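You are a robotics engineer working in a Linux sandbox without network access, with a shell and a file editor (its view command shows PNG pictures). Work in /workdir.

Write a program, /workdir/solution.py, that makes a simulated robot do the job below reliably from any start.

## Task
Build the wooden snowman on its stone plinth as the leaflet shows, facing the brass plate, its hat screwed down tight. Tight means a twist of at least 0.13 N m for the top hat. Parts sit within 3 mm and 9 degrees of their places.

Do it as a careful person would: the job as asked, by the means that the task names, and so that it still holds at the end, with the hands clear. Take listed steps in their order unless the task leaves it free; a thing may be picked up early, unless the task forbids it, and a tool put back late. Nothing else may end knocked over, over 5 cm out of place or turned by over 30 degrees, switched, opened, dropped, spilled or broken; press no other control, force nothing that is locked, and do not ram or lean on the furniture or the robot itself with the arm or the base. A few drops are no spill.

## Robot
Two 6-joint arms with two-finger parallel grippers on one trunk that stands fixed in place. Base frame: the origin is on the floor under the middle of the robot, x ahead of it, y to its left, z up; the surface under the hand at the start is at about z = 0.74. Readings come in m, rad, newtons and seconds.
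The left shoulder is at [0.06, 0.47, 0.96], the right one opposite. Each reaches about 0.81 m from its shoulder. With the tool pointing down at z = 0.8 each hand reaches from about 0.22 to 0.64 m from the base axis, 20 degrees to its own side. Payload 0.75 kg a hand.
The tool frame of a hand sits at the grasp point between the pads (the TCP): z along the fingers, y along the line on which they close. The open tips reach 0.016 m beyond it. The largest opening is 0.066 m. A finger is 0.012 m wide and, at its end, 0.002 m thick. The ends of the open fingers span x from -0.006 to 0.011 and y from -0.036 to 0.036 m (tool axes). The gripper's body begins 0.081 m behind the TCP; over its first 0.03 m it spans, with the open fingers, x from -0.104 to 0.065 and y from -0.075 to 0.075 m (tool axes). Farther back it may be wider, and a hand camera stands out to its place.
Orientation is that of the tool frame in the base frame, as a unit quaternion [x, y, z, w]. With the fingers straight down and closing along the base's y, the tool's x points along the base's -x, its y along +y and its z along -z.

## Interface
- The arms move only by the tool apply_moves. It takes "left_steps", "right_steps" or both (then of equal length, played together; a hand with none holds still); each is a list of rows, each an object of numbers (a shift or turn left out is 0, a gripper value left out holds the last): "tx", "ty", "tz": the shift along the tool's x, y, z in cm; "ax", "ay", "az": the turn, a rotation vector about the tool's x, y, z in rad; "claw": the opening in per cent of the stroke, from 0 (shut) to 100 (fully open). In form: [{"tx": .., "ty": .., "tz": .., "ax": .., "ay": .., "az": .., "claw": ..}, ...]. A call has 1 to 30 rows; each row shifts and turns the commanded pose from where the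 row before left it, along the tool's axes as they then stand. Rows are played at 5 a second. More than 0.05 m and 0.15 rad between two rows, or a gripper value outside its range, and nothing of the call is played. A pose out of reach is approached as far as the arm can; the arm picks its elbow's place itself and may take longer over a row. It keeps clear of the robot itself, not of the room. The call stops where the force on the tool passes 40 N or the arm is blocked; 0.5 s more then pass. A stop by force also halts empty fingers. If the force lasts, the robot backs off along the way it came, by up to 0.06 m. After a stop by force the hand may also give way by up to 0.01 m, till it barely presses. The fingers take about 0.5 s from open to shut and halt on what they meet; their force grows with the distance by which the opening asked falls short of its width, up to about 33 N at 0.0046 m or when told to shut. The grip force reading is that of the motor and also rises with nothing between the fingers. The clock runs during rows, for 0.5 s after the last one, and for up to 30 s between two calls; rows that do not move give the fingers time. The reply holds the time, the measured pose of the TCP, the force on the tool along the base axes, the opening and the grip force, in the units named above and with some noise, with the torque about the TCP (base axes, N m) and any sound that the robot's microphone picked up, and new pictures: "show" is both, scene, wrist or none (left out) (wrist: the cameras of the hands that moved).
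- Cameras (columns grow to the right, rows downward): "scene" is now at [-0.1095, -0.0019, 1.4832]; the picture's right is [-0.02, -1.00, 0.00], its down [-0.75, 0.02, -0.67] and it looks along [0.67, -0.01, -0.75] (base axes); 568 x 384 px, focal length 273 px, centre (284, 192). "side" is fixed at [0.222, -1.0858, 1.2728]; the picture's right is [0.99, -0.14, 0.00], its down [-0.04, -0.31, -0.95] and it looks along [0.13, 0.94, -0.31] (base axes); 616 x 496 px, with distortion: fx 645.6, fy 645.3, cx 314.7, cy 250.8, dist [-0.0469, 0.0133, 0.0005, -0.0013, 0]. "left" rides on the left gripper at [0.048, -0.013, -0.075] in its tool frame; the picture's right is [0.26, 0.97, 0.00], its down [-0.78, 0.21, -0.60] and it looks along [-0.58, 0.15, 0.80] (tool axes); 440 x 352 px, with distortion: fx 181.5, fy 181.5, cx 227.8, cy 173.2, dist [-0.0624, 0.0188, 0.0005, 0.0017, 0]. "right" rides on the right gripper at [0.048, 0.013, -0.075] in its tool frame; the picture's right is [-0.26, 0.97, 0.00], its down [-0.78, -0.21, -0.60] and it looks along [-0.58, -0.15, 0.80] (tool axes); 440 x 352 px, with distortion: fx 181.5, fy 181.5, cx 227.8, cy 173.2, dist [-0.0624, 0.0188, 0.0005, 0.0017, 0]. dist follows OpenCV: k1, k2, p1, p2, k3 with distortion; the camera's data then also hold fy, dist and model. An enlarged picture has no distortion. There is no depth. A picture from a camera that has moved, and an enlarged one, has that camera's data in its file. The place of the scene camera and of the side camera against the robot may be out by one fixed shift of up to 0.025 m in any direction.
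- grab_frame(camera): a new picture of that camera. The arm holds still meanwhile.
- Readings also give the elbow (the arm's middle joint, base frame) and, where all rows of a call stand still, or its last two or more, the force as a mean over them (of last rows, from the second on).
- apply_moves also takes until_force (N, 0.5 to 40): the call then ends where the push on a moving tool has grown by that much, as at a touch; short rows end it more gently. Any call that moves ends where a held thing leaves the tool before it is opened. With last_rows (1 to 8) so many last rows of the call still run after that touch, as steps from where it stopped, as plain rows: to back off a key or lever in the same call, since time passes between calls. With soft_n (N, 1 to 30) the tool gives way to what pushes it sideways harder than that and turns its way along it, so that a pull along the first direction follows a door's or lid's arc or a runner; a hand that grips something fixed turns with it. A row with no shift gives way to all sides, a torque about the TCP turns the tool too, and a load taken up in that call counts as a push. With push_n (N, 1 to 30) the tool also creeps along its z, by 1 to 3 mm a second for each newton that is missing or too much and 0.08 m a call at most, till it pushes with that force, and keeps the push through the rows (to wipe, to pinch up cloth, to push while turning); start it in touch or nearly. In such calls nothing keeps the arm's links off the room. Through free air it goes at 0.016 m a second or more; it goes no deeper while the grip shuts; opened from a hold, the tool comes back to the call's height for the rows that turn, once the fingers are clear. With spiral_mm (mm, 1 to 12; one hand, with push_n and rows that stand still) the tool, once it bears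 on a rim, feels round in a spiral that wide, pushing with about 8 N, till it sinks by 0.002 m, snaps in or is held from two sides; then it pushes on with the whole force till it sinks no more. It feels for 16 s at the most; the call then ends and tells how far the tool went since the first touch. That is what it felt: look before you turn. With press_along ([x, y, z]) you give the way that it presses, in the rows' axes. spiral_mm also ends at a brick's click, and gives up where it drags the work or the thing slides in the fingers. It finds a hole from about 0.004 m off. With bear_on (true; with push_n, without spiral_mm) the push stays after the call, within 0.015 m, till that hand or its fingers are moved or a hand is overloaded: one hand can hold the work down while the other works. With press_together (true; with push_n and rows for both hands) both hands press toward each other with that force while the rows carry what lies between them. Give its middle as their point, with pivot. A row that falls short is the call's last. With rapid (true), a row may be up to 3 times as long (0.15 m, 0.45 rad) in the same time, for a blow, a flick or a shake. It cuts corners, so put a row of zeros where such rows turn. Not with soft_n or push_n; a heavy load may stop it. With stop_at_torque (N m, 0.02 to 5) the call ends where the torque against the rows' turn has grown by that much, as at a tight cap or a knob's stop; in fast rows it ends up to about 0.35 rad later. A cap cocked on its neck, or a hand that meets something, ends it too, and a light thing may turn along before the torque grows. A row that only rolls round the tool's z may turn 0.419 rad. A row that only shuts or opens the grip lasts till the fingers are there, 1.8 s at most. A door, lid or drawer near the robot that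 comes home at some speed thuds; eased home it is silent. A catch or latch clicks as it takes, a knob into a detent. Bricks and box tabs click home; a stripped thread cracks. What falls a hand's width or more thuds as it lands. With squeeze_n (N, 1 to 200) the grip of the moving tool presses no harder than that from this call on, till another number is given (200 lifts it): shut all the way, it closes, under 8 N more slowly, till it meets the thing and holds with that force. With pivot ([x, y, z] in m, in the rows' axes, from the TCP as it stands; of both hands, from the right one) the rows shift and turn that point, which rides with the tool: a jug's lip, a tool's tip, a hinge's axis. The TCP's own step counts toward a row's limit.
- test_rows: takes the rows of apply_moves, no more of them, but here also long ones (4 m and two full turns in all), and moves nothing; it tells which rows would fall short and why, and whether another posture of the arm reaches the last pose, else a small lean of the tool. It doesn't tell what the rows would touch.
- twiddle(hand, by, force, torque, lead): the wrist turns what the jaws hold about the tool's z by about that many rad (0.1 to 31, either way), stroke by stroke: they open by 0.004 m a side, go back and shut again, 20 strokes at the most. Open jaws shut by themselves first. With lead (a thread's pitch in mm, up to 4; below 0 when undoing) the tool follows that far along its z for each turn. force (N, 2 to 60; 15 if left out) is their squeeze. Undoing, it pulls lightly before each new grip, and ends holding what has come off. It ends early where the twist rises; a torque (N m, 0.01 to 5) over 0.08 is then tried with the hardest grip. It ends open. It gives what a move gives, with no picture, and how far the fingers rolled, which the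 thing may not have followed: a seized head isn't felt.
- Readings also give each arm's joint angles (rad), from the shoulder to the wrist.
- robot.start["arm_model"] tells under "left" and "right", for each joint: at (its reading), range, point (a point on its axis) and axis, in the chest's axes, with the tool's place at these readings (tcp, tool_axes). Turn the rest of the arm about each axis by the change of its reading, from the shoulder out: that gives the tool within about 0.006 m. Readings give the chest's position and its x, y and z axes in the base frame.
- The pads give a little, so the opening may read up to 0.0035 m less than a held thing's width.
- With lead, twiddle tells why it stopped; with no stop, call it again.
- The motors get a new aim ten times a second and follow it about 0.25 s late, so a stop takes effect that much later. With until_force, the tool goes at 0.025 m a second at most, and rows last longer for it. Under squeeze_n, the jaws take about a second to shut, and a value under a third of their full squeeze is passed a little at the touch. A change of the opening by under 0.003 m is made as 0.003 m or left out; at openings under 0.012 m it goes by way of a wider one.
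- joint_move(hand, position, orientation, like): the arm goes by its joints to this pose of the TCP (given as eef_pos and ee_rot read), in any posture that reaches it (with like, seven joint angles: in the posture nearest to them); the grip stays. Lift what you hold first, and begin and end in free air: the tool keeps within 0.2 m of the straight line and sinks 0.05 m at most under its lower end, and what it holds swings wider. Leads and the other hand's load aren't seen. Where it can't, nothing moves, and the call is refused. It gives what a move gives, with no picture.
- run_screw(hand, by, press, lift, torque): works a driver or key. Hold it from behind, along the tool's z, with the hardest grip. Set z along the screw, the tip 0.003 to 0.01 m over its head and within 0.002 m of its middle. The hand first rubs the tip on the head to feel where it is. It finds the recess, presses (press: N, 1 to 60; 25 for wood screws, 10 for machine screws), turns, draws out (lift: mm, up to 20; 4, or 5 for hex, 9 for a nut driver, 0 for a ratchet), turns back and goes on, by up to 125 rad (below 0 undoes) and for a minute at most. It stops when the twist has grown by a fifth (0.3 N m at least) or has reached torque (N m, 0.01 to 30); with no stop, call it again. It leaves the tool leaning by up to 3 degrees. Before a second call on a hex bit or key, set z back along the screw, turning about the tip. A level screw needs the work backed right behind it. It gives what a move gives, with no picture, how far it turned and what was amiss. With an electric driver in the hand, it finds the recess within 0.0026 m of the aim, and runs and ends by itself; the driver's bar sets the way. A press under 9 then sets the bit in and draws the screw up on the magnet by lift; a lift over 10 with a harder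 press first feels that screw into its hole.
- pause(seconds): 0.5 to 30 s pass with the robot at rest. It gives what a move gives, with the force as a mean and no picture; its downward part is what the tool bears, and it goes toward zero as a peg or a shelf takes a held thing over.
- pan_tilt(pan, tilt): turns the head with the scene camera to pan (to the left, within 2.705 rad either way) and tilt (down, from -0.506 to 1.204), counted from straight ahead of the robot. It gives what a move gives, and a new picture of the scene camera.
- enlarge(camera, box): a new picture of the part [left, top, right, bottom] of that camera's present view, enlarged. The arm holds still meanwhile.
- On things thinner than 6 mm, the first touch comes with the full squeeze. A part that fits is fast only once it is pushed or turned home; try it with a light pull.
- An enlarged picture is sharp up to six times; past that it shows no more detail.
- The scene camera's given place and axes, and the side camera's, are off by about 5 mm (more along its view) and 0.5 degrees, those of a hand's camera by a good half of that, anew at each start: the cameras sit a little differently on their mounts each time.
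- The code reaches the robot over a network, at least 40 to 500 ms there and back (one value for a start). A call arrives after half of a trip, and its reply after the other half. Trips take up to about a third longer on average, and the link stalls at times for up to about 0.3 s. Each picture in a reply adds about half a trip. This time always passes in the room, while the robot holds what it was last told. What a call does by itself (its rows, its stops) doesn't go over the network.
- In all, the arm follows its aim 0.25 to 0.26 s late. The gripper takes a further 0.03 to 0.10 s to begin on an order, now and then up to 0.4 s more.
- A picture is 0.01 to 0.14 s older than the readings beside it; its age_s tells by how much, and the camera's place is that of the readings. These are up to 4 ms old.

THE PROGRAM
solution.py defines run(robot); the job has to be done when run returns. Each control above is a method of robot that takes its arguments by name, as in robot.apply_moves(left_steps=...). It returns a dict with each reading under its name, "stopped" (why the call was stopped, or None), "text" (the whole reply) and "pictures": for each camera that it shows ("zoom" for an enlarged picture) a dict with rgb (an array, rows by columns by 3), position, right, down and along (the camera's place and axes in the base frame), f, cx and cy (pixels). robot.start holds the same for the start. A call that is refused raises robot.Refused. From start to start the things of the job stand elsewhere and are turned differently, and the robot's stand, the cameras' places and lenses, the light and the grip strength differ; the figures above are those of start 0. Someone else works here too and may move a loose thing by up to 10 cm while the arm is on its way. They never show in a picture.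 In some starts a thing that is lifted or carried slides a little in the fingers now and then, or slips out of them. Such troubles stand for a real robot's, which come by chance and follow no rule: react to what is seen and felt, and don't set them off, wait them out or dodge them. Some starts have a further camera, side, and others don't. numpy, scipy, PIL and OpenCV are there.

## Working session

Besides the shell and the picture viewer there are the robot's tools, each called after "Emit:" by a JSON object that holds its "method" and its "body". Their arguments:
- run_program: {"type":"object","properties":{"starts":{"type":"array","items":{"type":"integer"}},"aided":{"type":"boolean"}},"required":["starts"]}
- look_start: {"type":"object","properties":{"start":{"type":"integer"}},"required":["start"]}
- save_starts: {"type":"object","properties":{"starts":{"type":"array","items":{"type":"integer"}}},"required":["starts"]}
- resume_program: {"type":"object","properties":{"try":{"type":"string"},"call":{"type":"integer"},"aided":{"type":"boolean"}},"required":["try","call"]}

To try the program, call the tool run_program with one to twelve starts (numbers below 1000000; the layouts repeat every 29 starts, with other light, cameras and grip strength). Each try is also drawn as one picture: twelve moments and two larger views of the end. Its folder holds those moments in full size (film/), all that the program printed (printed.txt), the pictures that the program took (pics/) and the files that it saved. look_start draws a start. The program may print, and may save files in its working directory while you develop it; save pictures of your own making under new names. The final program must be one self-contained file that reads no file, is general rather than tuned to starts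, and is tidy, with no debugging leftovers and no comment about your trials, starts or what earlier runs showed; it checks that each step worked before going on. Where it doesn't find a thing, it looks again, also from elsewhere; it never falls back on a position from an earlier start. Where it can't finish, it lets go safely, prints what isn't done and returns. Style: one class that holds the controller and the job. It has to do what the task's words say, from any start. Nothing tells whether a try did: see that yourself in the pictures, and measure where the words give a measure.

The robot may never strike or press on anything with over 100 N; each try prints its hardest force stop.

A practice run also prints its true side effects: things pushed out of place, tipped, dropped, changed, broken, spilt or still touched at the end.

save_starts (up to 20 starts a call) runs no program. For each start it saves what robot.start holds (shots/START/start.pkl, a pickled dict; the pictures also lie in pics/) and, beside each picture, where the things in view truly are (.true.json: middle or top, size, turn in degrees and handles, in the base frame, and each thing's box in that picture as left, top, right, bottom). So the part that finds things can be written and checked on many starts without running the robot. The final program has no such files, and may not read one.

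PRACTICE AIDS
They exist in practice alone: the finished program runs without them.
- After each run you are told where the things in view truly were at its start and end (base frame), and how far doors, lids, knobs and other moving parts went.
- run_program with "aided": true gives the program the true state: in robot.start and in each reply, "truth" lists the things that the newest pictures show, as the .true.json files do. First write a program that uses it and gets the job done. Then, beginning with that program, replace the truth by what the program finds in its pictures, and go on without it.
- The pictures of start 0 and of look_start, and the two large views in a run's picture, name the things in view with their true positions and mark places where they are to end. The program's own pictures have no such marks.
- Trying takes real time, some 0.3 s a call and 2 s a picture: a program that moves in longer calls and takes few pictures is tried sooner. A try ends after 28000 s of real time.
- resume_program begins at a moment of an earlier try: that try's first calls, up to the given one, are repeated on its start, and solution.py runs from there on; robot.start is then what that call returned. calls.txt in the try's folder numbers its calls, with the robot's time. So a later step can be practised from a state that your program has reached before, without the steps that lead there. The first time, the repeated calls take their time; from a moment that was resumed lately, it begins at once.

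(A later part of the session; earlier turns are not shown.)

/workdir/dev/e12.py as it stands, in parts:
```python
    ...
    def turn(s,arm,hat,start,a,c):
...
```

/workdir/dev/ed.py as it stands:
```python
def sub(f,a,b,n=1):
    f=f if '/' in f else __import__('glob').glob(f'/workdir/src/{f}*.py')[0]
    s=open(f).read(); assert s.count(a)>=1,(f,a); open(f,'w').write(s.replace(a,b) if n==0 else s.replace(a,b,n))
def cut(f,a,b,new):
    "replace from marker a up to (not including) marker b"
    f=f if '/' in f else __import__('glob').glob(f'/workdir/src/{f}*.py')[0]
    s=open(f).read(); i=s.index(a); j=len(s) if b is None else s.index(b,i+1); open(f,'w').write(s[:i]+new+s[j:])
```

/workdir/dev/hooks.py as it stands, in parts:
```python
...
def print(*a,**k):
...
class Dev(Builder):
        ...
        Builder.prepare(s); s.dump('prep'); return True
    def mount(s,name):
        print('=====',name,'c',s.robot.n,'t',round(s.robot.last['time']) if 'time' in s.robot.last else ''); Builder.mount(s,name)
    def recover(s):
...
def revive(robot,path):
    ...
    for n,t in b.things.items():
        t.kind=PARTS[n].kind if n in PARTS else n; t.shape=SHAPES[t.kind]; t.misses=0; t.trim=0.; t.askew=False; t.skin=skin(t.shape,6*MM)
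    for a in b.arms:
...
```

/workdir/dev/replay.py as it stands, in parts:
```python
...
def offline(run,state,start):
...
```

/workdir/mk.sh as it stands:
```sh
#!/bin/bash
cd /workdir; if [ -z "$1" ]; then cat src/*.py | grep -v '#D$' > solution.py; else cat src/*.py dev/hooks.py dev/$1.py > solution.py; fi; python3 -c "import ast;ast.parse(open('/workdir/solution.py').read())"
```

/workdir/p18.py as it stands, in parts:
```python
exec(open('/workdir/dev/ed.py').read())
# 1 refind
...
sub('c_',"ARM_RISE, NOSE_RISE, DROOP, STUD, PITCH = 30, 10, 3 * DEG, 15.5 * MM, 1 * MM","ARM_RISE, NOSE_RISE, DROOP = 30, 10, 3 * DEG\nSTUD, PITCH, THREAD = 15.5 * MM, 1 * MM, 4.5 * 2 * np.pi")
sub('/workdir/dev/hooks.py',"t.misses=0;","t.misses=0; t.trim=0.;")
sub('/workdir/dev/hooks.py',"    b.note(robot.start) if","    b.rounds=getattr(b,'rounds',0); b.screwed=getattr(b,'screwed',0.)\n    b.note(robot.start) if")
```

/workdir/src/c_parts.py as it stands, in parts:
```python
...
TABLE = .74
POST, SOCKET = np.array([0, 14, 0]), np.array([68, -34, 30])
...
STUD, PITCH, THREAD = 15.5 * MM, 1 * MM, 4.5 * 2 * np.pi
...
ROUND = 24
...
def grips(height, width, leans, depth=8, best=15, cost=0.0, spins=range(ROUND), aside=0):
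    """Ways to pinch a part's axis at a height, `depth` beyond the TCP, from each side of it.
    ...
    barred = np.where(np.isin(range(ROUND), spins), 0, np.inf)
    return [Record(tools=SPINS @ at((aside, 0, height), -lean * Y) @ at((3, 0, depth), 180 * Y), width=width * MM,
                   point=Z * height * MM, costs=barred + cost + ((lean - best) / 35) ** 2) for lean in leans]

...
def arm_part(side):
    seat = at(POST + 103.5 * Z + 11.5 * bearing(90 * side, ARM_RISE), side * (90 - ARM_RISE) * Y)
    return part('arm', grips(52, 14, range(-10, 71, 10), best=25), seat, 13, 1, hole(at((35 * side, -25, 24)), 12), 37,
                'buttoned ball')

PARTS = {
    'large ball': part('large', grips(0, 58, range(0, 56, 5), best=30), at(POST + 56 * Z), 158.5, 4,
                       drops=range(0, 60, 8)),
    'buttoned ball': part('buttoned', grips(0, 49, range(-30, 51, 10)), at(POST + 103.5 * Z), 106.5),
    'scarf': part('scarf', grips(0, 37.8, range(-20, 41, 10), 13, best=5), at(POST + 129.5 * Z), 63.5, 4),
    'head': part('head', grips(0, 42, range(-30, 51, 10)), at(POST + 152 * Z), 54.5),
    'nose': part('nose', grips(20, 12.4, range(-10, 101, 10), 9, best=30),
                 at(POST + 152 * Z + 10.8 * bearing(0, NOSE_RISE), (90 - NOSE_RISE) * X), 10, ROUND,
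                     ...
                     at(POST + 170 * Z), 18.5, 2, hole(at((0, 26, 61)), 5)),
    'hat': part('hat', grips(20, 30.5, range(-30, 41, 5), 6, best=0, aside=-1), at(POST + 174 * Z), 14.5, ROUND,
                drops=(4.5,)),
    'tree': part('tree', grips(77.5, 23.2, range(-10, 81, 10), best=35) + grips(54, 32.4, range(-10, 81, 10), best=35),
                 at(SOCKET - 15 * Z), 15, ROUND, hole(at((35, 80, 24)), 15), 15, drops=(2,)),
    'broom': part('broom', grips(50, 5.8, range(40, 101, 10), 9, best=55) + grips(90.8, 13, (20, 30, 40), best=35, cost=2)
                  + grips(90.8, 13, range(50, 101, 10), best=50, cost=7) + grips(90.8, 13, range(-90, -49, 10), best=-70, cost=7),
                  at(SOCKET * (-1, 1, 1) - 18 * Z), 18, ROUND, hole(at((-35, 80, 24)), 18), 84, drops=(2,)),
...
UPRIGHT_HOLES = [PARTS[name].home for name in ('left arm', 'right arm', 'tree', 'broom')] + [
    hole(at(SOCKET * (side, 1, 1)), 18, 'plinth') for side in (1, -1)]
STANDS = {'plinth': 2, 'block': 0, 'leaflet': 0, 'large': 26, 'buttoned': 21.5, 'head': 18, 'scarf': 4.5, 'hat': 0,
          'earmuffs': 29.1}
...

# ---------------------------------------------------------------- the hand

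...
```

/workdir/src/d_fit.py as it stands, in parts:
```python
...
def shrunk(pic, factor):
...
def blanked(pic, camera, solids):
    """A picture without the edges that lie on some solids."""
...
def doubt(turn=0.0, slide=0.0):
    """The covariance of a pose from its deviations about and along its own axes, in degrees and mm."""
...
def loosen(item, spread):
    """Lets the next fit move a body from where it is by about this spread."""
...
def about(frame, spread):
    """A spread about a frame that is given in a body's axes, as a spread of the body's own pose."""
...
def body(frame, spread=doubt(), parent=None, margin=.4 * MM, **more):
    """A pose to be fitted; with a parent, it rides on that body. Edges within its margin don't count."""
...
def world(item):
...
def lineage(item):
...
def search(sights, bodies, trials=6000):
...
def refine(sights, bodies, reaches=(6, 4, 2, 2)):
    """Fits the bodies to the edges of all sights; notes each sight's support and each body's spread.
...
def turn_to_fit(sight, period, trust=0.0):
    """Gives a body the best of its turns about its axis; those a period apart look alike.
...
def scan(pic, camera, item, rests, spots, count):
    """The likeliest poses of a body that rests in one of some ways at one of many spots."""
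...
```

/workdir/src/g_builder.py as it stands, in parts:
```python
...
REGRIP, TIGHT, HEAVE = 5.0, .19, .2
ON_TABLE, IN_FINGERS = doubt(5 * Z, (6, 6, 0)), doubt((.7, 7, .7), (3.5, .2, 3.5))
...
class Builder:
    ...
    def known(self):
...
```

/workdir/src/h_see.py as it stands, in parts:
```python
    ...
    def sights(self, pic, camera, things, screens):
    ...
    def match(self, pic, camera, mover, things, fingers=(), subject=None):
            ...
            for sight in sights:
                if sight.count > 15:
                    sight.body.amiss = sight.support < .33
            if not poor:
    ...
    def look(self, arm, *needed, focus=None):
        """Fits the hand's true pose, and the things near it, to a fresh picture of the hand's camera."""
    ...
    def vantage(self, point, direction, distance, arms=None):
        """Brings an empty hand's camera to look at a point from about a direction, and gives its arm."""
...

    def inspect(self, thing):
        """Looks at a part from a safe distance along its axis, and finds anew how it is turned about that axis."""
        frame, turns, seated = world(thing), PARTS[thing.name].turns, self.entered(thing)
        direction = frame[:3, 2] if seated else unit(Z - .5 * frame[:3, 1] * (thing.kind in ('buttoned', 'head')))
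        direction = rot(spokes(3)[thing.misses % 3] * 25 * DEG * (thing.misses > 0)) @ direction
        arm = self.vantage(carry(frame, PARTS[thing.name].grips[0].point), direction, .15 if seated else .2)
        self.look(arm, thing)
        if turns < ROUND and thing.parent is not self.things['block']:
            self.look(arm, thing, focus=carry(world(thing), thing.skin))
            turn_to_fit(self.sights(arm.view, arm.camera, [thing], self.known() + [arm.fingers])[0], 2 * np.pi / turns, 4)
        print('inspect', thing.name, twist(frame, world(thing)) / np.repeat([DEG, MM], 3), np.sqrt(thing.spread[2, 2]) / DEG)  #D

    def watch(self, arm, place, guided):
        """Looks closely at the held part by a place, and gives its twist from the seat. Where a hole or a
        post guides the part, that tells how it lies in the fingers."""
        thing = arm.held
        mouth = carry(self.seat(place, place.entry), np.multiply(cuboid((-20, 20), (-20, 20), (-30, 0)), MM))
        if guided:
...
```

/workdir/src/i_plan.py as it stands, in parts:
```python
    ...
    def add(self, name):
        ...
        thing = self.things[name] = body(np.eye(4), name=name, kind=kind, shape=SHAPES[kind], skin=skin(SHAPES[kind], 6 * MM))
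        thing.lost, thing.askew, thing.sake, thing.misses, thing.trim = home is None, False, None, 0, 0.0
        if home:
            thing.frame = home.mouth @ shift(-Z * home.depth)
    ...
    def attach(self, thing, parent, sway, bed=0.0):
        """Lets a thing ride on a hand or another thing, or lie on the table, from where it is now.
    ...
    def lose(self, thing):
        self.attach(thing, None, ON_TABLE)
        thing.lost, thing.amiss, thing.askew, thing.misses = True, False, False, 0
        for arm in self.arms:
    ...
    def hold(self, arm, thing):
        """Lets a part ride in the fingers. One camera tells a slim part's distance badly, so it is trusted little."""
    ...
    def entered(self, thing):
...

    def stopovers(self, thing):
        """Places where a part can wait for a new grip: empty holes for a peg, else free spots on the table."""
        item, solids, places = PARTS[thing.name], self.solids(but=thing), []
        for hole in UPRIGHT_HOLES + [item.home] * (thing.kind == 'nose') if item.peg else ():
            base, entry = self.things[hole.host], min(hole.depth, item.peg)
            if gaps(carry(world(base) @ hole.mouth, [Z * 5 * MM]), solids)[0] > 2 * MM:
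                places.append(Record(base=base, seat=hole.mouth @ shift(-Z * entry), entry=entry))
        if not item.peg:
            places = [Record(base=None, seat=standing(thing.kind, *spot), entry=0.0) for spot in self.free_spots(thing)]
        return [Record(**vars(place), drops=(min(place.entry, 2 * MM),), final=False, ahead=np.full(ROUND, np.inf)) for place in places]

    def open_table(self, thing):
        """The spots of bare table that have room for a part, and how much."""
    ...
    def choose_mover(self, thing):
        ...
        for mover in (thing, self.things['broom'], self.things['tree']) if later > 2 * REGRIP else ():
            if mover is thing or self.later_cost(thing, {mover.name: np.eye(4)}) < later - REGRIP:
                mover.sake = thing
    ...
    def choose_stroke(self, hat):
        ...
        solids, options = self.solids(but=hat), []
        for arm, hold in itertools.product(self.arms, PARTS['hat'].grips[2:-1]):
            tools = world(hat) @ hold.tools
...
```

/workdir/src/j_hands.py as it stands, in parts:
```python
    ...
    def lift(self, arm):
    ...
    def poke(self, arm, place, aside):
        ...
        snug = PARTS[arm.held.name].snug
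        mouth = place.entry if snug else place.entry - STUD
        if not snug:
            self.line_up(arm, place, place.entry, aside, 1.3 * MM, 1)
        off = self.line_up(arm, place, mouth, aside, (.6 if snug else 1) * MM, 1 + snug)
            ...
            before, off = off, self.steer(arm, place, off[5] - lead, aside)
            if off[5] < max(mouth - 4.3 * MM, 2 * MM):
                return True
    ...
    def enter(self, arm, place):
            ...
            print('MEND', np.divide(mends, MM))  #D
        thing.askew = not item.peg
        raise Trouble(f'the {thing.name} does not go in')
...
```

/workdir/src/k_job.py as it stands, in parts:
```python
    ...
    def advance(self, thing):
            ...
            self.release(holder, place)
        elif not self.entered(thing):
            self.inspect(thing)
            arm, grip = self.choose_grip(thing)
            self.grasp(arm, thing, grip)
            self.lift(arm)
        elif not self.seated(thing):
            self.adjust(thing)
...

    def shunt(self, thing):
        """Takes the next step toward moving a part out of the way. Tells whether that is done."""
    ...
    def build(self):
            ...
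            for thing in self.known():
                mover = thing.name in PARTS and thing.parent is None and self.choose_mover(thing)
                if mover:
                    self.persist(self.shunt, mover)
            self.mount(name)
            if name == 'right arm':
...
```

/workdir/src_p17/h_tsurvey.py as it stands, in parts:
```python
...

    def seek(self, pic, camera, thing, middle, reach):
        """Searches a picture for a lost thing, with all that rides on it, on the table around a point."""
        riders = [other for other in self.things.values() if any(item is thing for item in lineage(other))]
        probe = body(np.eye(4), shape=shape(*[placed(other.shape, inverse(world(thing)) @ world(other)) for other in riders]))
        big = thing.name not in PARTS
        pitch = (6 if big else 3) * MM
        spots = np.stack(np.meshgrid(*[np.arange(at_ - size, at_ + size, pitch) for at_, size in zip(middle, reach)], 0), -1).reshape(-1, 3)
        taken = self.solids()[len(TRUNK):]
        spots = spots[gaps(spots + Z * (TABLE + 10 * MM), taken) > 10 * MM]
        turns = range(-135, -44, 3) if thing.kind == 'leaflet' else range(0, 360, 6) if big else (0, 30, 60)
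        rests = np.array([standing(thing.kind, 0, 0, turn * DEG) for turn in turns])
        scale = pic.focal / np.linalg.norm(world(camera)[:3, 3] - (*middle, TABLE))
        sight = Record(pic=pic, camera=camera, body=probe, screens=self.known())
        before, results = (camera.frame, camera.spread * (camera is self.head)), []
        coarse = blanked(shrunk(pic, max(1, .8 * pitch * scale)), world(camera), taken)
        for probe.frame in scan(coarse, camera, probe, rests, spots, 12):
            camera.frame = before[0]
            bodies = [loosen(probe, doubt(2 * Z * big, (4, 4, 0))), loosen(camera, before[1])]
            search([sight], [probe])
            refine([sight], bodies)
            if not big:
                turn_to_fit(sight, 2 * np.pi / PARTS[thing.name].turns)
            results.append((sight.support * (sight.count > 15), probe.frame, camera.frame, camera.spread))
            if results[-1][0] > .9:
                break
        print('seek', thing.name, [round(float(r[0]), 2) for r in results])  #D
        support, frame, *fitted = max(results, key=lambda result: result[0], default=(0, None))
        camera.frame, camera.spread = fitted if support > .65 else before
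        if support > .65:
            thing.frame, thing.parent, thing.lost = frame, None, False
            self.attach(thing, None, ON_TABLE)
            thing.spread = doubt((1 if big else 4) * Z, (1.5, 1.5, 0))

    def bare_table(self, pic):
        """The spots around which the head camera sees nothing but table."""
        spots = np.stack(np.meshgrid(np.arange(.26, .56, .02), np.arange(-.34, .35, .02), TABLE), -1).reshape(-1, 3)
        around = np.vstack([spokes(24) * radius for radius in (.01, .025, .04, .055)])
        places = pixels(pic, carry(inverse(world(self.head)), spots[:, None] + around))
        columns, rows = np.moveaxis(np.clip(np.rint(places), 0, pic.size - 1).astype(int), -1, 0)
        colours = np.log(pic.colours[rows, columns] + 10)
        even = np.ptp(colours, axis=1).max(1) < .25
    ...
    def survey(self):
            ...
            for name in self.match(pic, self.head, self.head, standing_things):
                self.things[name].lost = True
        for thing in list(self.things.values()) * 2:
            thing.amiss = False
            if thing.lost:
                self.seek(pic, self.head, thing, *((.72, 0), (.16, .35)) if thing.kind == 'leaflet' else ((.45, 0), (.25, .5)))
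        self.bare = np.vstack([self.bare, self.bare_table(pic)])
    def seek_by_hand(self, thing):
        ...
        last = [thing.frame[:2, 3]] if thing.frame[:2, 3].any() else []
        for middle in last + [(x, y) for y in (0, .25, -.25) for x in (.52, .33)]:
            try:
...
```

```bash
cd /workdir; cat > p19.py <<'EOF'
exec(open('/workdir/dev/ed.py').read())
# grips
sub('c_',"width=width * MM,\n                   point=Z * height * MM, costs","width=width * MM,\n                   lean=lean, point=Z * height * MM, costs")
sub('c_',"grips(52, 14, range(-10, 71, 10), best=25), seat, 13, 1, hole(at((35 * side, -25, 24)), 12), 37,\n                'buttoned ball')",
 "grips(52, 14, range(-10, 71, 10), best=25) + grips(52, 14, (50, 70, 90), 12, 60, 4),\n                seat, 13, 1, hole(at((35 * side, -25, 24)), 12), 37, 'buttoned ball')")
sub('c_',"grips(20, 12.4, range(-10, 101, 10), 9, best=30),","grips(20, 12.4, range(-10, 101, 10), 9, best=30) + grips(20, 12.4, (60, 80), 12, 60, 4),")
sub('c_',"""grips(20, 30.5, range(-30, 41, 5), 6, best=0, aside=-1), at(POST + 174 * Z), 14.5, ROUND,
                drops=(4.5,)),""","""grips(20, 30.5, range(-30, 41, 5), 6, best=0, aside=-1) + grips(24, 31, (45, 50, 55, 70, 85), 9, 0, 1),
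                at(POST + 174 * Z), 14.5, ROUND, drops=(4.5,)),""")
sub('c_',"""grips(50, 5.8, range(40, 101, 10), 9, best=55) + grips(90.8, 13, (20, 30, 40), best=35, cost=2)
                  + grips(90.8, 13, range(50, 101, 10), best=50, cost=7) + grips""","""grips(50, 5.8, range(40, 101, 10), 9, best=55) + grips(50, 5.8, (60, 80), 12, 60, 4)
                  + grips(90.8, 13, (20, 30, 40), best=35, cost=2) + grips(90.8, 13, range(50, 101, 10), best=50, cost=7)
                  + grips""")
sub('i_',"PARTS['hat'].grips[2:-1]):","[hold for hold in PARTS['hat'].grips if -25 < hold.lean < 40]):")
# rests
cut('c_',"STANDS = ","# ---------------------------------------------------------------- the hand",'''STANDS = {'plinth': 2, 'block': 0, 'leaflet': 0, 'large': 26, 'buttoned': 21.5, 'head': 18, 'scarf': 4.5, 'hat': 0}
LIES = {'nose': [(92.4, 0)], 'arm': [(85, 0), (85, 180)], 'broom': [(86.2, 0)], 'tree': [(100.9, 0)],
        'hat': [(108.3, 0)], 'earmuffs': [(93, 90), (93, -90)]}


def standing(kind, x, y, turn=0.0):
    """The pose of a thing that stands upright on the table."""
    return pose(Z * turn, (x, y, TABLE + STANDS[kind] * MM))


def lying(thing, tilt, roll):
    """The pose of a part that lies on the table with its middle over the origin, tilted and rolled by some degrees."""
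    frame = pose(Y * tilt * DEG) @ pose(Z * roll * DEG)
    points = carry(frame, thing.skin)
    return shift((*-points.mean(0)[:2], TABLE - points[:, 2].min())) @ frame


''')
cut('h_t',"    def seek(","    def bare_table",'''    def seek(self, pic, camera, thing, middle, reach):
        """Searches a picture around a point for a lost thing: first upright on the table, and then fallen."""
        big = thing.name not in PARTS
        pitch = (6 if big else 3) * MM
        spots = np.stack(np.meshgrid(*[np.arange(mid - size, mid + size, pitch) for mid, size in zip(middle, reach)], 0), -1).reshape(-1, 3)
        turns = range(-135, -44, 3) if thing.kind == 'leaflet' else range(0, 360, 6) if big else (0, 30, 60)
        rests = [standing(thing.kind, 0, 0, turn * DEG) for turn in turns if thing.kind in STANDS]
        if rests:
            self.identify(pic, camera, thing, rests, spots, self.solids()[len(TRUNK):])
        if thing.lost and thing.dropped:
            rests += [pose(Z * turn * DEG) @ lying(thing, *way) for way in LIES.get(thing.kind, ()) for turn in range(0, 360, 8)]
            taken = []
            for other in self.known():
                solids = solids_at(other.shape, world(other))
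                if other.kind in ('plinth', 'block'):
                    slab = solids.pop(0)
                    spots[gaps(spots + Z * (TABLE + 10 * MM), [slab]) < 0, 2] = slab.facets[..., 2].max() - TABLE
                taken += solids
            self.identify(pic, camera, thing, rests, spots, taken)

    def identify(self, pic, camera, thing, rests, spots, taken):
        """Takes a lost thing for found where its outline, with all that rides on it, lies on a picture's edges."""
        riders = [other for other in self.things.values() if any(item is thing for item in lineage(other))]
        probe = body(np.eye(4), shape=shape(*[placed(other.shape, inverse(world(thing)) @ world(other)) for other in riders]))
        big, sight = thing.name not in PARTS, Record(pic=pic, camera=camera, body=probe, screens=self.known())
        scale = pic.focal / np.linalg.norm(world(camera)[:3, 3] - spots.mean(0) - Z * TABLE)
        coarse = blanked(shrunk(pic, max(1, (4.8 if big else 2.4) * MM * scale)), world(camera), taken)
        spots = spots[gaps(spots + Z * (TABLE + 10 * MM), taken) > 10 * MM]
        before, results = (camera.frame, camera.spread * (camera is self.head)), []
        for probe.frame in scan(coarse, camera, probe, np.array(rests), spots, 12):
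            upright, camera.frame = probe.frame[2, 2] > .9, before[0]
            level = pose(probe.frame[:3, :3].T, thing.skin.mean(0) * (not upright))
            sway = ON_TABLE if upright else about(level, ON_TABLE + doubt(2, .5)) + doubt(15 * Z * (thing.kind == 'arm'))
            bodies = [loosen(probe, doubt(2 * Z * big, (4, 4, 0)) if upright else sway / 2), loosen(camera, before[1])]
            search([sight], [probe])
            refine([sight], bodies)
            if upright and not big:
                turn_to_fit(sight, 2 * np.pi / PARTS[thing.name].turns)
            results.append((sight.support * (sight.count > 15), probe.frame, sway, camera.frame, camera.spread))
            if results[-1][0] > .9:
                break
        print('seek', thing.name, [round(float(r[0]), 2) for r in results])  #D
        support, frame, sway, *fitted = max(results, key=lambda result: result[0], default=(0, None, None))
        found = support > (.65 if big else .74)
        camera.frame, camera.spread = fitted if found else before
        if found:
            thing.frame, thing.parent, thing.lost, thing.stirred = frame, None, False, True
            self.attach(thing, None, sway)
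            thing.spread = thing.spread + doubt(4 * Z * (not big))

''')
sub('h_t',"""                self.seek(pic, self.head, thing, *((.72, 0), (.16, .35)) if thing.kind == 'leaflet' else ((.45, 0), (.25, .5)))""",
"""                self.seek(pic, self.head, thing, *((.72, 0), (.16, .35)) if thing.kind == 'leaflet' else ((.46, .06), (.27, .46)))""")
sub('h_t',"for y in (0, .25, -.25) for x in (.52, .33)]","for y in (.05, .32, -.22) for x in (.54, .33)]")
sub('i_',"""        thing.lost, thing.askew, thing.sake, thing.misses, thing.trim = home is None, False, None, 0, 0.0
""","""        thing.lost, thing.askew, thing.dropped, thing.stirred = home is None, False, False, False
        thing.sake, thing.misses, thing.trim = None, 0, 0.0
""")
sub('i_',"thing.lost, thing.amiss, thing.askew, thing.misses = True, False, False, 0","thing.lost, thing.dropped, thing.amiss, thing.askew, thing.misses = True, thing.name in PARTS, False, False, 0")
sub('h_t',"                self.things[name].lost = True\n","                self.lose(self.things[name])\n")
# earmuffs
cut('i_',"    def stopovers(","    def open_table",'''    def stopovers(self, thing):
        """Places where a part can wait for a new grip: empty holes or its home for a trimming, else free spots on the table."""
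        item, solids, places = PARTS[thing.name], self.solids(but=thing), []
        for hole in UPRIGHT_HOLES * (item.peg > 0) + [item.home] * (thing.kind in ('nose', 'earmuffs')):
            base, entry = self.things[hole.host], min(hole.depth, item.peg or hole.depth)
            if gaps(carry(world(base) @ hole.mouth, [Z * 5 * MM]), solids)[0] > 2 * MM:
                places.append(Record(base=base, seat=hole.mouth @ shift(-Z * entry), entry=entry))
        if thing.kind in STANDS:
            places = [Record(base=None, seat=standing(thing.kind, *spot), entry=0.0) for spot in self.free_spots(thing)]
        return [Record(**vars(place), drops=(min(place.entry, 2 * MM),), final=False, ahead=np.full(ROUND, np.inf)) for place in places]

''')
sub('j_',"""        mouth = place.entry if snug else place.entry - STUD
        if not snug:
""","""        mouth = place.entry - STUD * (place.final and not snug)
        if mouth < place.entry:
""")
sub('j_',"if off[5] < max(mouth - 4.3 * MM, 2 * MM):","if off[5] < max(mouth - 4.3 * MM, 4.5 * MM if place.final else 2.5 * MM):")
sub('j_',"thing.askew = not item.peg","thing.askew = thing.kind in STANDS")
# inspect
cut('h_see',"    def inspect(","    def watch(",'''    def inspect(self, thing):
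        """Looks at a part from a safe distance, and finds anew how it is turned about its axis.
        A loose part that doesn't bear a close look counts as lost."""
        frame, turns, seated, loose = world(thing), PARTS[thing.name].turns, self.entered(thing), thing.parent is None
        aside = frame[:3, 1] if thing.kind in ('buttoned', 'head') else X * (thing.kind in ('broom', 'nose'))
        direction = rot(spokes(3)[thing.misses % 3] * 25 * DEG * (thing.misses > 0)) @ (frame[:3, 2] if seated else unit(Z - .5 * aside))
        arm = self.vantage(carry(frame, PARTS[thing.name].grips[0].point), direction, .15 if seated else .2)
        for close in (False, True)[:1 + (turns < ROUND and thing.parent is not self.things['block'])]:
            thing.support = 0
            self.look(arm, *[thing] * (not loose), focus=carry(world(thing), thing.skin) if close else None)
            if loose and thing.support < .55:
                return self.lose(thing)
            if close:
                turn_to_fit(self.sights(arm.view, arm.camera, [thing], self.known() + [arm.fingers])[0], 2 * np.pi / turns, 4)
        print('inspect', thing.name, twist(frame, world(thing)) / np.repeat([DEG, MM], 3), np.sqrt(thing.spread[2, 2]) / DEG)  #D

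''')
sub('h_see',"""                if sight.count > 15:
                    sight.body.amiss""","""                sight.body.support = sight.support
                if sight.count > 15:
                    sight.body.amiss""")
sub('k_',"""        elif not self.entered(thing):
            self.inspect(thing)
            arm, grip = self.choose_grip(thing)
            self.grasp(arm, thing, grip)
            self.lift(arm)
""","""        elif thing.stirred:
            self.make_way(thing)
        elif not self.entered(thing):
            self.inspect(thing)
            if not thing.lost:
                arm, grip = self.choose_grip(thing)
                self.grasp(arm, thing, grip)
                self.lift(arm)
""")
cut('k_',"    def shunt(","    def mount(",'''    def make_way(self, thing):
        """Moves what would keep a loose part from being taken in its turn."""
        thing.stirred = False
        mover = thing.name in PARTS and thing.parent is None and not thing.sake and self.choose_mover(thing)
        if mover:
            self.persist(lambda: not mover.sake or self.advance(mover))

''')
sub('k_',"""                mover = thing.name in PARTS and thing.parent is None and self.choose_mover(thing)
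                if mover:
                    self.persist(self.shunt, mover)
""","""                self.make_way(thing)
""")
sub('i_',"""            if mover is thing or self.later_cost(thing, {mover.name: np.eye(4)}) < later - REGRIP:""","""            if mover is thing or not mover.lost and self.later_cost(thing, {mover.name: np.eye(4)}) < later - REGRIP:""")
sub('/workdir/dev/hooks.py',"t.trim=0.;","t.trim=0.; t.dropped=getattr(t,'dropped',t.lost); t.stirred=False;")
sub('/workdir/dev/hooks.py',"'t',round(s.robot.last['time']) if 'time' in s.robot.last else '')","'t',round(s.robot.last['time']) if 'time' in s.robot.last else 0)")
EOF
python3 p19.py; ./mk.sh full; ls runs/043_start40/*.pkl runs/043_start42/*.pkl runs/043_start35/*.pkl; cat load.py; awk '/===== nose/{f=1} /===== left/{if(f)exit} f' runs/043_start40/log.txt | grep -v "joints off" | cut -c1-170 | head -120
```

```text
runs/043_start35/state_buttoned_ball_c121.pkl
runs/043_start35/state_large_ball_c82.pkl
runs/043_start35/state_prep_c33.pkl
runs/043_start35/state_scarf_c157.pkl
runs/043_start35/state_trouble_c172.pkl
runs/043_start35/state_trouble_c199.pkl
runs/043_start35/state_trouble_c224.pkl
runs/043_start35/state_trouble_c257.pkl
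runs/043_start35/state_trouble_c279.pkl
runs/043_start35/state_trouble_c304.pkl
runs/043_start35/state_trouble_c324.pkl
runs/043_start40/state_buttoned_ball_c118.pkl
runs/043_start40/state_earmuffs_c616.pkl
runs/043_start40/state_head_c195.pkl
runs/043_start40/state_large_ball_c77.pkl
runs/043_start40/state_left_arm_c466.pkl
runs/043_start40/state_nose_c419.pkl
runs/043_start40/state_prep_c33.pkl
runs/043_start40/state_right_arm_c577.pkl
runs/043_start40/state_scarf_c158.pkl
runs/043_start40/state_trouble_c320.pkl
runs/043_start40/state_trouble_c347.pkl
runs/043_start40/state_trouble_c623.pkl
runs/043_start40/state_trouble_c642.pkl
runs/043_start40/state_trouble_c661.pkl
runs/043_start40/state_trouble_c679.pkl
runs/043_start40/state_trouble_c697.pkl
runs/043_start40/state_trouble_c715.pkl
runs/043_start40/state_trouble_c733.pkl
runs/043_start42/state_buttoned_ball_c112.pkl
runs/043_start42/state_head_c205.pkl
runs/043_start42/state_large_ball_c72.pkl
runs/043_start42/state_left_arm_c330.pkl
runs/043_start42/state_nose_c283.pkl
runs/043_start42/state_prep_c29.pkl
runs/043_start42/state_right_arm_c384.pkl
runs/043_start42/state_scarf_c162.pkl
runs/043_start42/state_trouble_c442.pkl
runs/043_start42/state_trouble_c490.pkl
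runs/043_start42/state_trouble_c531.pkl
runs/043_start42/state_trouble_c572.pkl
runs/043_start42/state_trouble_c613.pkl
runs/043_start42/state_trouble_c654.pkl
runs/043_start42/state_trouble_c695.pkl
import glob
exec(compile(''.join(open(f).read() for f in sorted(glob.glob('/workdir/src/*.py'))),'src','exec'))
for f in ('/workdir/dev/tools.py','/workdir/dev/lay.py','/workdir/dev/kept.py'): exec(compile(open(f).read(),f,'exec'))
Builder.show=lambda s,x:None; Builder.dump=lambda s,x:None
import traceback
===== nose c 195 t 
  [79 c200] block:155/0.95 plinth:27/0.96 nose:24/1.00 leftar:24/0.88 righta:21/0.52 earmuf:43/0.88 hat:15/0.93 tree:39/0.92 broom:63/0.94 [-0.   -0.03  0.   -0.12 -0.02 
inspect nose [-0.02  0.02  0.    0.23 -0.01  0.12] 2.112593564429165
PLAN nose 3.643881467443858 right 80.00000000000001 0.012400000000000001
  [80 c204] block:105/0.99 plinth:88/0.77 nose:25/1.00 [-0.02  0.07 -0.24 -0.44 -0.12 -0.63]
approach [ 0.5   0.38  0.23  3.6  -0.83  0.21]
  [81 c206] block:84/1.00 plinth:84/0.76 largeb:13/0.92 button:15/0.67 nose:26/1.00 [-0.43 -0.18 -0.   -2.58 -0.69 -0.77]
  [82 c208] block:91/0.96 plinth:88/0.80 nose:29/1.00 [-0.03 -0.    0.02  0.27 -0.38  0.2 ]
take off 1 [-0.31  0.11  0.1 ] [ 0.22  0.88 -0.81]
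width 0.0123 0.012400000000000001
  [83 c211] block:132/0.96 plinth:107/0.93 nose:49/0.94 [ 0.01 -0.01  0.01  0.12 -0.13 -0.07]
draw 0.004000000000000056 [-0.68 -0.76 -0.15 -0.03  0.04  3.29] [ 0.   -0.64 -0.01 -0.49  0.   -0.32]
  [84 c213] block:140/0.98 plinth:108/0.92 nose:58/0.97 [-0.03 -0.03  0.04 -0.13  0.3  -0.06]
draw 0.006000000000000001 [-0.62  0.12 -0.13 -0.06  0.07  6.81] [ 0.   -0.7  -0.01 -0.39  0.   -0.38]
      refind nose 37.3 42.8 [-0.01  0.09  0.15  0.21 -0.14] False
  [85 c216] block:26/1.00 nose:98/0.85 [ 0.03  0.    0.01  0.08 -0.18 -0.12]
in hand [-1.3  -1.66 -0.07 -0.45 -0.18 -0.86] 0.0112
PLACE 0 22 0.14257369279918525
  [86 c218] plinth:57/1.00 nose:42/0.95 [ 0.    0.05  0.05  0.07 -0.14 -0.01]
  [87 c220] plinth:71/0.97 largeb:13/1.00 button:50/0.88 scarf:20/0.75 head:55/0.85 nose:42/0.86 [ 0.08  0.07 -0.07  1.01 -0.58 -0.14]
  [88 c222] plinth:67/0.94 button:56/0.79 scarf:29/0.86 head:92/0.92 nose:54/0.89 [-0.11 -0.03 -0.22 -0.2  -0.05  0.04]
steer 14.0 [ 0.31  0.42 -0.29 -1.17 -0.05 15.18] [0. 0.] 0.2
  [89 c224] plinth:64/0.95 button:58/0.83 scarf:31/0.84 head:94/0.93 nose:54/0.93 [-0.04 -0.03 -0.04 -0.1   0.19  0.11]
steer 13.0 [ 0.07  0.4  -0.26 -1.24  0.46 13.72] [0. 0.] 0.3
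  [90 c226] plinth:64/0.95 button:57/0.84 scarf:31/0.84 head:96/0.92 nose:58/0.97 [-0.03  0.01 -0.02  0.18  0.19  0.03]
steer 12.5 [ 0.12  0.17 -0.14 -0.89  0.07 13.25] [0. 0.] 0.4
  [91 c228] plinth:62/0.92 button:58/0.84 scarf:32/0.78 head:98/0.92 nose:57/0.93 [ 0.02 -0.01 -0.03 -0.1  -0.27  0.02]
steer 12.0 [-0.15  0.14 -0.05 -0.68  0.16 12.69] [0. 0.] 0.4
  [92 c230] plinth:65/0.94 button:57/0.84 scarf:33/0.79 head:98/0.94 nose:54/0.87 [ 0.    0.   -0.01 -0.01 -0.09 -0.  ]
steer 12.0 [ 0.08  0.11 -0.25 -0.96  0.8  12.1 ] [0. 0.] 0.6
  [93 c232] plinth:64/0.97 button:57/0.82 scarf:34/0.79 head:100/0.91 nose:56/0.91 [-0.01 -0.    0.01 -0.03  0.04 -0.03]
steer 12.0 [-0.04 -0.17 -0.25 -0.5   0.17 12.45] [0. 0.] 0.7
  [94 c234] plinth:64/0.95 button:58/0.88 scarf:33/0.76 head:106/0.93 nose:58/0.95 [-0.01  0.   -0.   -0.04  0.12  0.05]
steer 9.6 [ 0.29 -0.26 -0.39 -1.13  0.8  10.93] [0. 0.] 1.0
  [95 c236] plinth:58/0.91 button:64/0.81 scarf:38/0.79 head:105/0.93 nose:55/0.89 [-0.02 -0.    0.01  0.05  0.2   0.01]
steer 8.1 [ 0.15  0.04 -0.31 -0.88  0.27  9.82] [0. 0.] 1.3
  [96 c238] plinth:56/0.91 button:70/0.80 scarf:36/0.75 head:118/0.96 nose:56/0.86 [ 0.02 -0.01  0.01 -0.05 -0.09 -0.01]
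steer 7.0 [ 0.02  0.25  0.04 -1.   -0.2   9.36] [0. 0.] 1.4
  [97 c240] plinth:69/0.97 button:58/0.93 scarf:25/0.80 head:64/0.88 nose:49/0.88 [ 0.01  0.    0.02 -0.04 -0.03 -0.01]
MEND []
  [98 c242] plinth:61/0.97 button:57/0.86 scarf:31/0.81 head:96/0.91 nose:58/0.88 [ 0.03  0.01  0.01  0.   -0.28 -0.01]
steer 14.0 [-0.15  0.06  0.03  0.94  0.81 14.41] [0. 0.] 0.9
  [99 c244] plinth:60/0.95 button:58/0.76 scarf:34/0.79 head:103/0.92 nose:58/0.78 [ 0.    0.   -0.02  0.08 -0.07 -0.06]
steer 13.0 [-0.05 -0.18 -0.33 -0.84 -0.07 12.12] [0. 0.] 1.1
  [100 c246] plinth:65/0.94 button:53/0.85 scarf:32/0.81 head:99/0.91 nose:61/0.84 [-0.03 -0.    0.04 -0.    0.41  0.04]
steer 12.5 [ 0.05 -0.21 -0.17 -0.04 -0.07 12.62] [0. 0.] 1.2
  [101 c248] plinth:63/0.92 button:61/0.84 scarf:35/0.77 head:110/0.92 nose:59/0.86 [ 0.01 -0.   -0.02  0.01 -0.25  0.01]
steer 9.8 [-0.03 -0.02 -0.06 -0.92 -0.86 10.99] [0. 0.] 1.5
  [102 c250] plinth:55/0.91 button:67/0.79 scarf:37/0.78 head:106/0.92 nose:56/0.86 [-0.03 -0.01  0.   -0.11  0.29  0.02]
steer 8.2 [-0.02 -0.19 -0.09 -0.44 -0.1   9.35] [0. 0.] 1.6
  [103 c252] plinth:56/0.93 button:69/0.74 scarf:35/0.74 head:113/0.90 nose:56/0.88 [ 0.01  0.02 -0.03  0.15 -0.17 -0.02]
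steer 6.6 [ 0.14 -0.36 -0.09 -0.19 -0.29  9.08] [0. 0.] 2.1
  [104 c254] plinth:70/0.96 button:55/0.89 scarf:21/0.76 head:64/0.86 nose:48/0.81 [-0.01 -0.    0.03 -0.08  0.15 -0.01]
MEND []
  [105 c256] plinth:63/0.97 button:56/0.79 scarf:32/0.81 head:96/0.93 nose:55/0.85 [ 0.02 -0.01 -0.02 -0.19 -0.37  0.06]
steer 14.0 [ 0.14  0.14  0.04 -0.27  0.34 14.51] [0.84 0.71] 1.7
  [106 c258] plinth:65/0.97 button:60/0.78 scarf:34/0.79 head:99/0.93 nose:55/0.76 [-0.03  0.02 -0.    0.17  0.2  -0.08]
steer 13.0 [ 0.08  0.26 -0.02 -1.02 -0.16 13.44] [0.84 0.71] 1.6
  [107 c260] plinth:63/0.95 button:61/0.85 scarf:32/0.75 head:98/0.91 nose:59/0.81 [-0.    0.01 -0.02  0.09 -0.07  0.06]
steer 12.5 [-0.13  0.09 -0.02  0.71 -0.28 12.61] [0.84 0.71] 1.6
  [108 c262] plinth:63/0.95 button:64/0.84 scarf:31/0.74 head:100/0.92 nose:58/0.79 [-0.02 -0.    0.   -0.08  0.16 -0.02]
steer 12.0 [-0.14  0.26  0.2   0.94 -0.58 12.69] [0.84 0.71] 1.6
  [109 c264] plinth:63/0.97 button:60/0.87 scarf:34/0.74 head:105/0.92 nose:59/0.85 [ 0.02 -0.01  0.01 -0.13 -0.22  0.02]
steer 12.0 [ 0.09  0.04  0.01 -1.03  0.64 11.54] [0.84 0.71] 1.7
  [110 c266] plinth:62/0.94 button:59/0.88 scarf:33/0.73 head:98/0.91 nose:57/0.82 [ 0.01  0.02 -0.    0.15 -0.07 -0.04]
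steer 12.0 [ 0.27  0.07 -0.03  0.37 -0.18 12.34] [0.84 0.71] 1.6
  [111 c268] plinth:63/0.95 button:62/0.82 scarf:37/0.76 head:110/0.93 nose:63/0.81 [ 0.01 -0.    0.02  0.04  0.04 -0.01]
steer 9.5 [-0.16  0.14 -0.06 -0.61  0.5  11.31] [0.84 0.71] 1.6
      refind nose 19.7 19.9 [-0.07  0.14  0.22  0.27  0.03] False
  [112 c270] plinth:49/0.92 button:69/0.86 scarf:36/0.78 head:118/0.94 nose:59/0.80 [-0.04 -0.    0.03 -0.    0.32 -0.  ]
steer 8.5 [ 0.23 -0.14  0.16  0.16 -1.21  9.49] [0.84 0.71] 2.0
  [113 c272] plinth:51/0.96 button:66/0.82 scarf:39/0.74 head:117/0.90 nose:56/0.84 [ 0.02 -0.01 -0.04 -0.14 -0.16  0.05]
steer 6.7 [-0.31  0.9  -0.14 -0.67 -1.38  8.86] [0.84 0.71] 1.7
  [114 c274] plinth:64/0.98 button:60/0.90 scarf:24/0.79 head:80/0.88 nose:48/0.81 [-0.01 -0.01  0.04 -0.02  0.22 -0.07]
MEND []
  [115 c276] plinth:66/0.97 button:56/0.84 scarf:31/0.84 head:94/0.94 nose:56/0.84 [ 0.05  0.02  0.02  0.17 -0.52 -0.06]
steer 14.0 [ 0.25 -0.03  0.24  1.25 -1.07 13.67] [-0.86 -0.69] 1.6
  [116 c278] plinth:65/0.97 button:57/0.82 scarf:30/0.77 head:95/0.96 nose:56/0.86 [-0.02  0.01  0.03  0.08  0.12 -0.05]
steer 13.0 [ 0.19 -0.09 -0.14  0.04 -0.38 13.78] [-0.86 -0.69] 1.6
  [117 c280] plinth:64/0.95 button:59/0.85 scarf:34/0.76 head:100/0.92 nose:56/0.89 [-0.02  0.    0.01 -0.05  0.15  0.09]
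steer 11.0 [ 0.05  0.3  -0.04 -0.41 -0.45 11.7 ] [-0.86 -0.69] 1.7
  [118 c282] plinth:55/0.96 button:71/0.79 scarf:37/0.73 head:117/0.95 nose:53/0.83 [ 0.    0.01  0.04  0.13  0.   -0.01]
steer 8.9 [ 0.08 -0.69  0.05 -0.12 -0.35  8.62] [-0.86 -0.69] 2.3
  [119 c284] plinth:50/0.88 button:66/0.80 scarf:37/0.76 head:117/0.88 nose:57/0.82 [ 0.   -0.01 -0.02 -0.06  0.03 -0.02]
steer 5.8 [-1.21  1.74  0.56 -1.13 -0.85  8.47] [-0.86 -0.69] 0.4
  [120 c286] plinth:61/0.95 button:61/0.75 scarf:35/0.74 head:120/0.92 nose:51/0.67 [-0.   -0.01 -0.   -0.11 -0.08 -0.04]
steer 3.2 [-1.15  2.73  0.58 -2.28 -1.93  8.61] [-0.86 -0.69] -1.8
  [121 c288] plinth:49/0.96 button:58/0.86 scarf:38/0.76 head:112/0.91 nose:54/0.54 [ 0.02  0.02  0.    0.16 -0.12 -0.01]
steer 0.8 [-0.68  1.87  0.32 -2.49 -2.26  8.56] [-0.86 -0.69] -2.7
  [122 c290] plinth:67/0.99 button:56/0.96 scarf:24/0.75 head:77/0.91 nose:52/0.58 [ 0.02 -0.01  0.02 -0.11 -0.03 -0.07]
MEND []
  [123 c292] plinth:67/0.97 button:61/0.87 scarf:31/0.84 head:95/0.95 nose:58/0.47 [ 0.03  0.02 -0.01  0.19 -0.25  0.08]
steer 14.0 [ 0.04 -0.03  0.14  0.37 -0.21 13.49] [-0.13  0.93] -3.1
  [124 c294] plinth:66/0.98 button:59/0.90 scarf:34/0.82 head:100/0.96 nose:60/0.47 [-0.03  0.01  0.01  0.13  0.24 -0.06]
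steer 13.0 [-0.33 -0.21 -0.22 -0.3  -0.19 12.7 ] [-0.13  0.93] -3.1
  [125 c296] plinth:66/0.98 button:64/0.94 scarf:35/0.77 head:105/0.95 nose:60/0.50 [ 0.   -0.01 -0.01 -0.08 -0.03  0.05]
steer 9.9 [ 0.04 -0.14 -0.05  0.22 -0.15 11.39] [-0.13  0.93] -2.8
      refind nose 6.9 7.0 [-0.03  0.06  0.43  0.46  0.27] False
  [126 c298] plinth:57/0.96 button:66/0.86 scarf:35/0.74 head:121/0.94 nose:56/0.57 [ 0.01 -0.01  0.01 -0.1  -0.04  0.02]
steer 8.6 [ 0.2  -0.32  0.02  0.75 -0.11  9.9 ] [-0.13  0.93] -2.4
  [127 c300] plinth:60/0.97 button:68/0.88 scarf:36/0.72 head:112/0.96 nose:55/0.60 [ 0.01  0.   -0.01  0.09  0.   -0.03]
steer 7.1 [ 0.24 -0.1   0.21  0.03 -1.41  9.68] [-0.13  0.93] -1.8
  [128 c302] plinth:69/1.00 button:57/0.89 scarf:21/0.71 head:75/0.88 nose:46/0.61 [-0.01 -0.02 -0.   -0.16  0.2   0.02]
MEND []
      refind nose 12.7 13.7 [-0.02  0.04  0.06  0.12 -0.5 ] False
  [129 c304] plinth:67/0.96 button:63/0.89 scarf:33/0.85 head:91/0.97 nose:56/0.61 [ 0.02  0.01 -0.02  0.07 -0.22 -0.04]
steer 14.0 [ 0.06  0.06 -0.12 -0.26  0.08 14.53] [ 0.11 -0.94] -1.9
  [130 c306] plinth:65/0.95 button:62/0.94 scarf:32/0.78 head:97/0.94 nose:59/0.59 [-0.01 -0.02 -0.02 -0.05  0.07  0.04]
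steer 13.0 [-0.28 -0.01  0.21  0.18 -0.02 12.62] [ 0.11 -0.94] -1.8
  [131 c308] plinth:62/0.95 button:63/0.87 scarf:36/0.72 head:106/0.94 nose:58/0.59 [ 0.05 -0.01  0.05 -0.01 -0.2  -0.02]
steer 9.8 [ 0.21 -0.11  0.06 -0.59  0.56  9.27] [ 0.11 -0.94] -1.6
  [132 c310] plinth:45/0.82 button:68/0.90 scarf:39/0.74 head:117/0.94 nose:59/0.59 [-0.03  0.01 -0.03  0.19  0.19 -0.1 ]
steer 6.5 [ 1.25 -1.68 -0.24 -0.41 -0.23  8.23] [ 0.11 -0.94] 0.4
  [133 c312] plinth:61/0.95 button:65/0.85 scarf:34/0.71 head:116/0.96 nose:58/0.66 [ 0.03 -0.02 -0.05 -0.12 -0.21 -0.08]
steer 5.4 [ 0.33 -0.48  0.   -1.14 -1.23  8.62] [ 0.11 -0.94] 1.3
  [134 c314] plinth:28/0.79 button:65/0.92 scarf:44/0.75 head:131/0.93 nose:57/0.61 [-0.04  0.    0.    0.08  0.45 -0.1 ]
steer 3.3 [-0.    0.2   0.15 -1.15 -0.61  5.12] [ 0.11 -0.94] 1.0
      refind nose 5.8 13.3 [ 1.06  0.37  0.04 -0.05 -3.32] False
  [135 c317] plinth:27/0.78 button:61/0.95 scarf:43/0.79 head:139/0.92 nose:42/0.71 [ 0.02 -0.01 -0.03 -0.16 -0.17  0.12]
steer -1.0 [ 1.32  1.39  0.33  0.02 -0.09 -0.87] [0. 0.] -0.7
```

```bash
cd /workdir; cat > t44.py <<'EOF'
exec(open('load.py').read()); exec(open('dev/replay.py').read())
b=offline('043_start40','trouble_c661',11)
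for t in b.things.values(): t.skin=skin(t.shape,6*MM); t.stirred=False
t=b.things['hat']; t0=time.time()
print(b.take_costs(t,b.solids(but=t)).min(2)); print(b.choose_mover(t)); b.choose_grip(t); print(time.time()-t0)
# reach map for the hat with the built snowman
for x in np.arange(.5,.75,.04):
    row=[]
    for y in np.arange(-.2,.5,.06):
        t.frame=standing('hat',x,y); row.append(b.take_costs(t,b.solids(but=t)).min())
    print(round(x,2),np.array(row))
for k,v in LIES.items():
    th=[t for t in b.things.values() if t.kind==k][0]
    for w in v:
        f=shift((.3,.25,0))@lying(th,*w); p=carry(f,th.skin); low=p[p[:,2]<TABLE+.0004]
        print(k,w,'contacts x',np.round(np.unique((low[:,0]*1e3).round())-300),'h',(f[2,3]-TABLE)*1e3)
        out=[]
        for turn in range(0,360,45):
            th.frame=shift((.33,.27,0))@pose(Z*turn*DEG)@lying(th,*w); keep=th.parent,th.bed; th.parent=None; th.bed=0
            out.append(b.take_costs(th,b.solids(but=th)).min())
        print('   take',np.array(out)); th.lost=True
EOF
timeout 500 python3 t44.py
```

```text
[[inf inf inf inf inf inf inf inf inf inf inf inf inf inf inf inf inf inf inf inf]
 [inf inf inf inf inf inf inf inf inf inf inf inf inf inf inf inf inf inf inf inf]]
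NoneTraceback (most recent call last):
  File "/workdir/t44.py", line 5, in <module>
    print(b.take_costs(t,b.solids(but=t)).min(2)); print(b.choose_mover(t)); b.choose_grip(t); print(time.time()-t0)
                                                                             ~~~~~~~~~~~~~^^^
  File "src", line 1483, in choose_grip
Trouble: no grip for the hat
```

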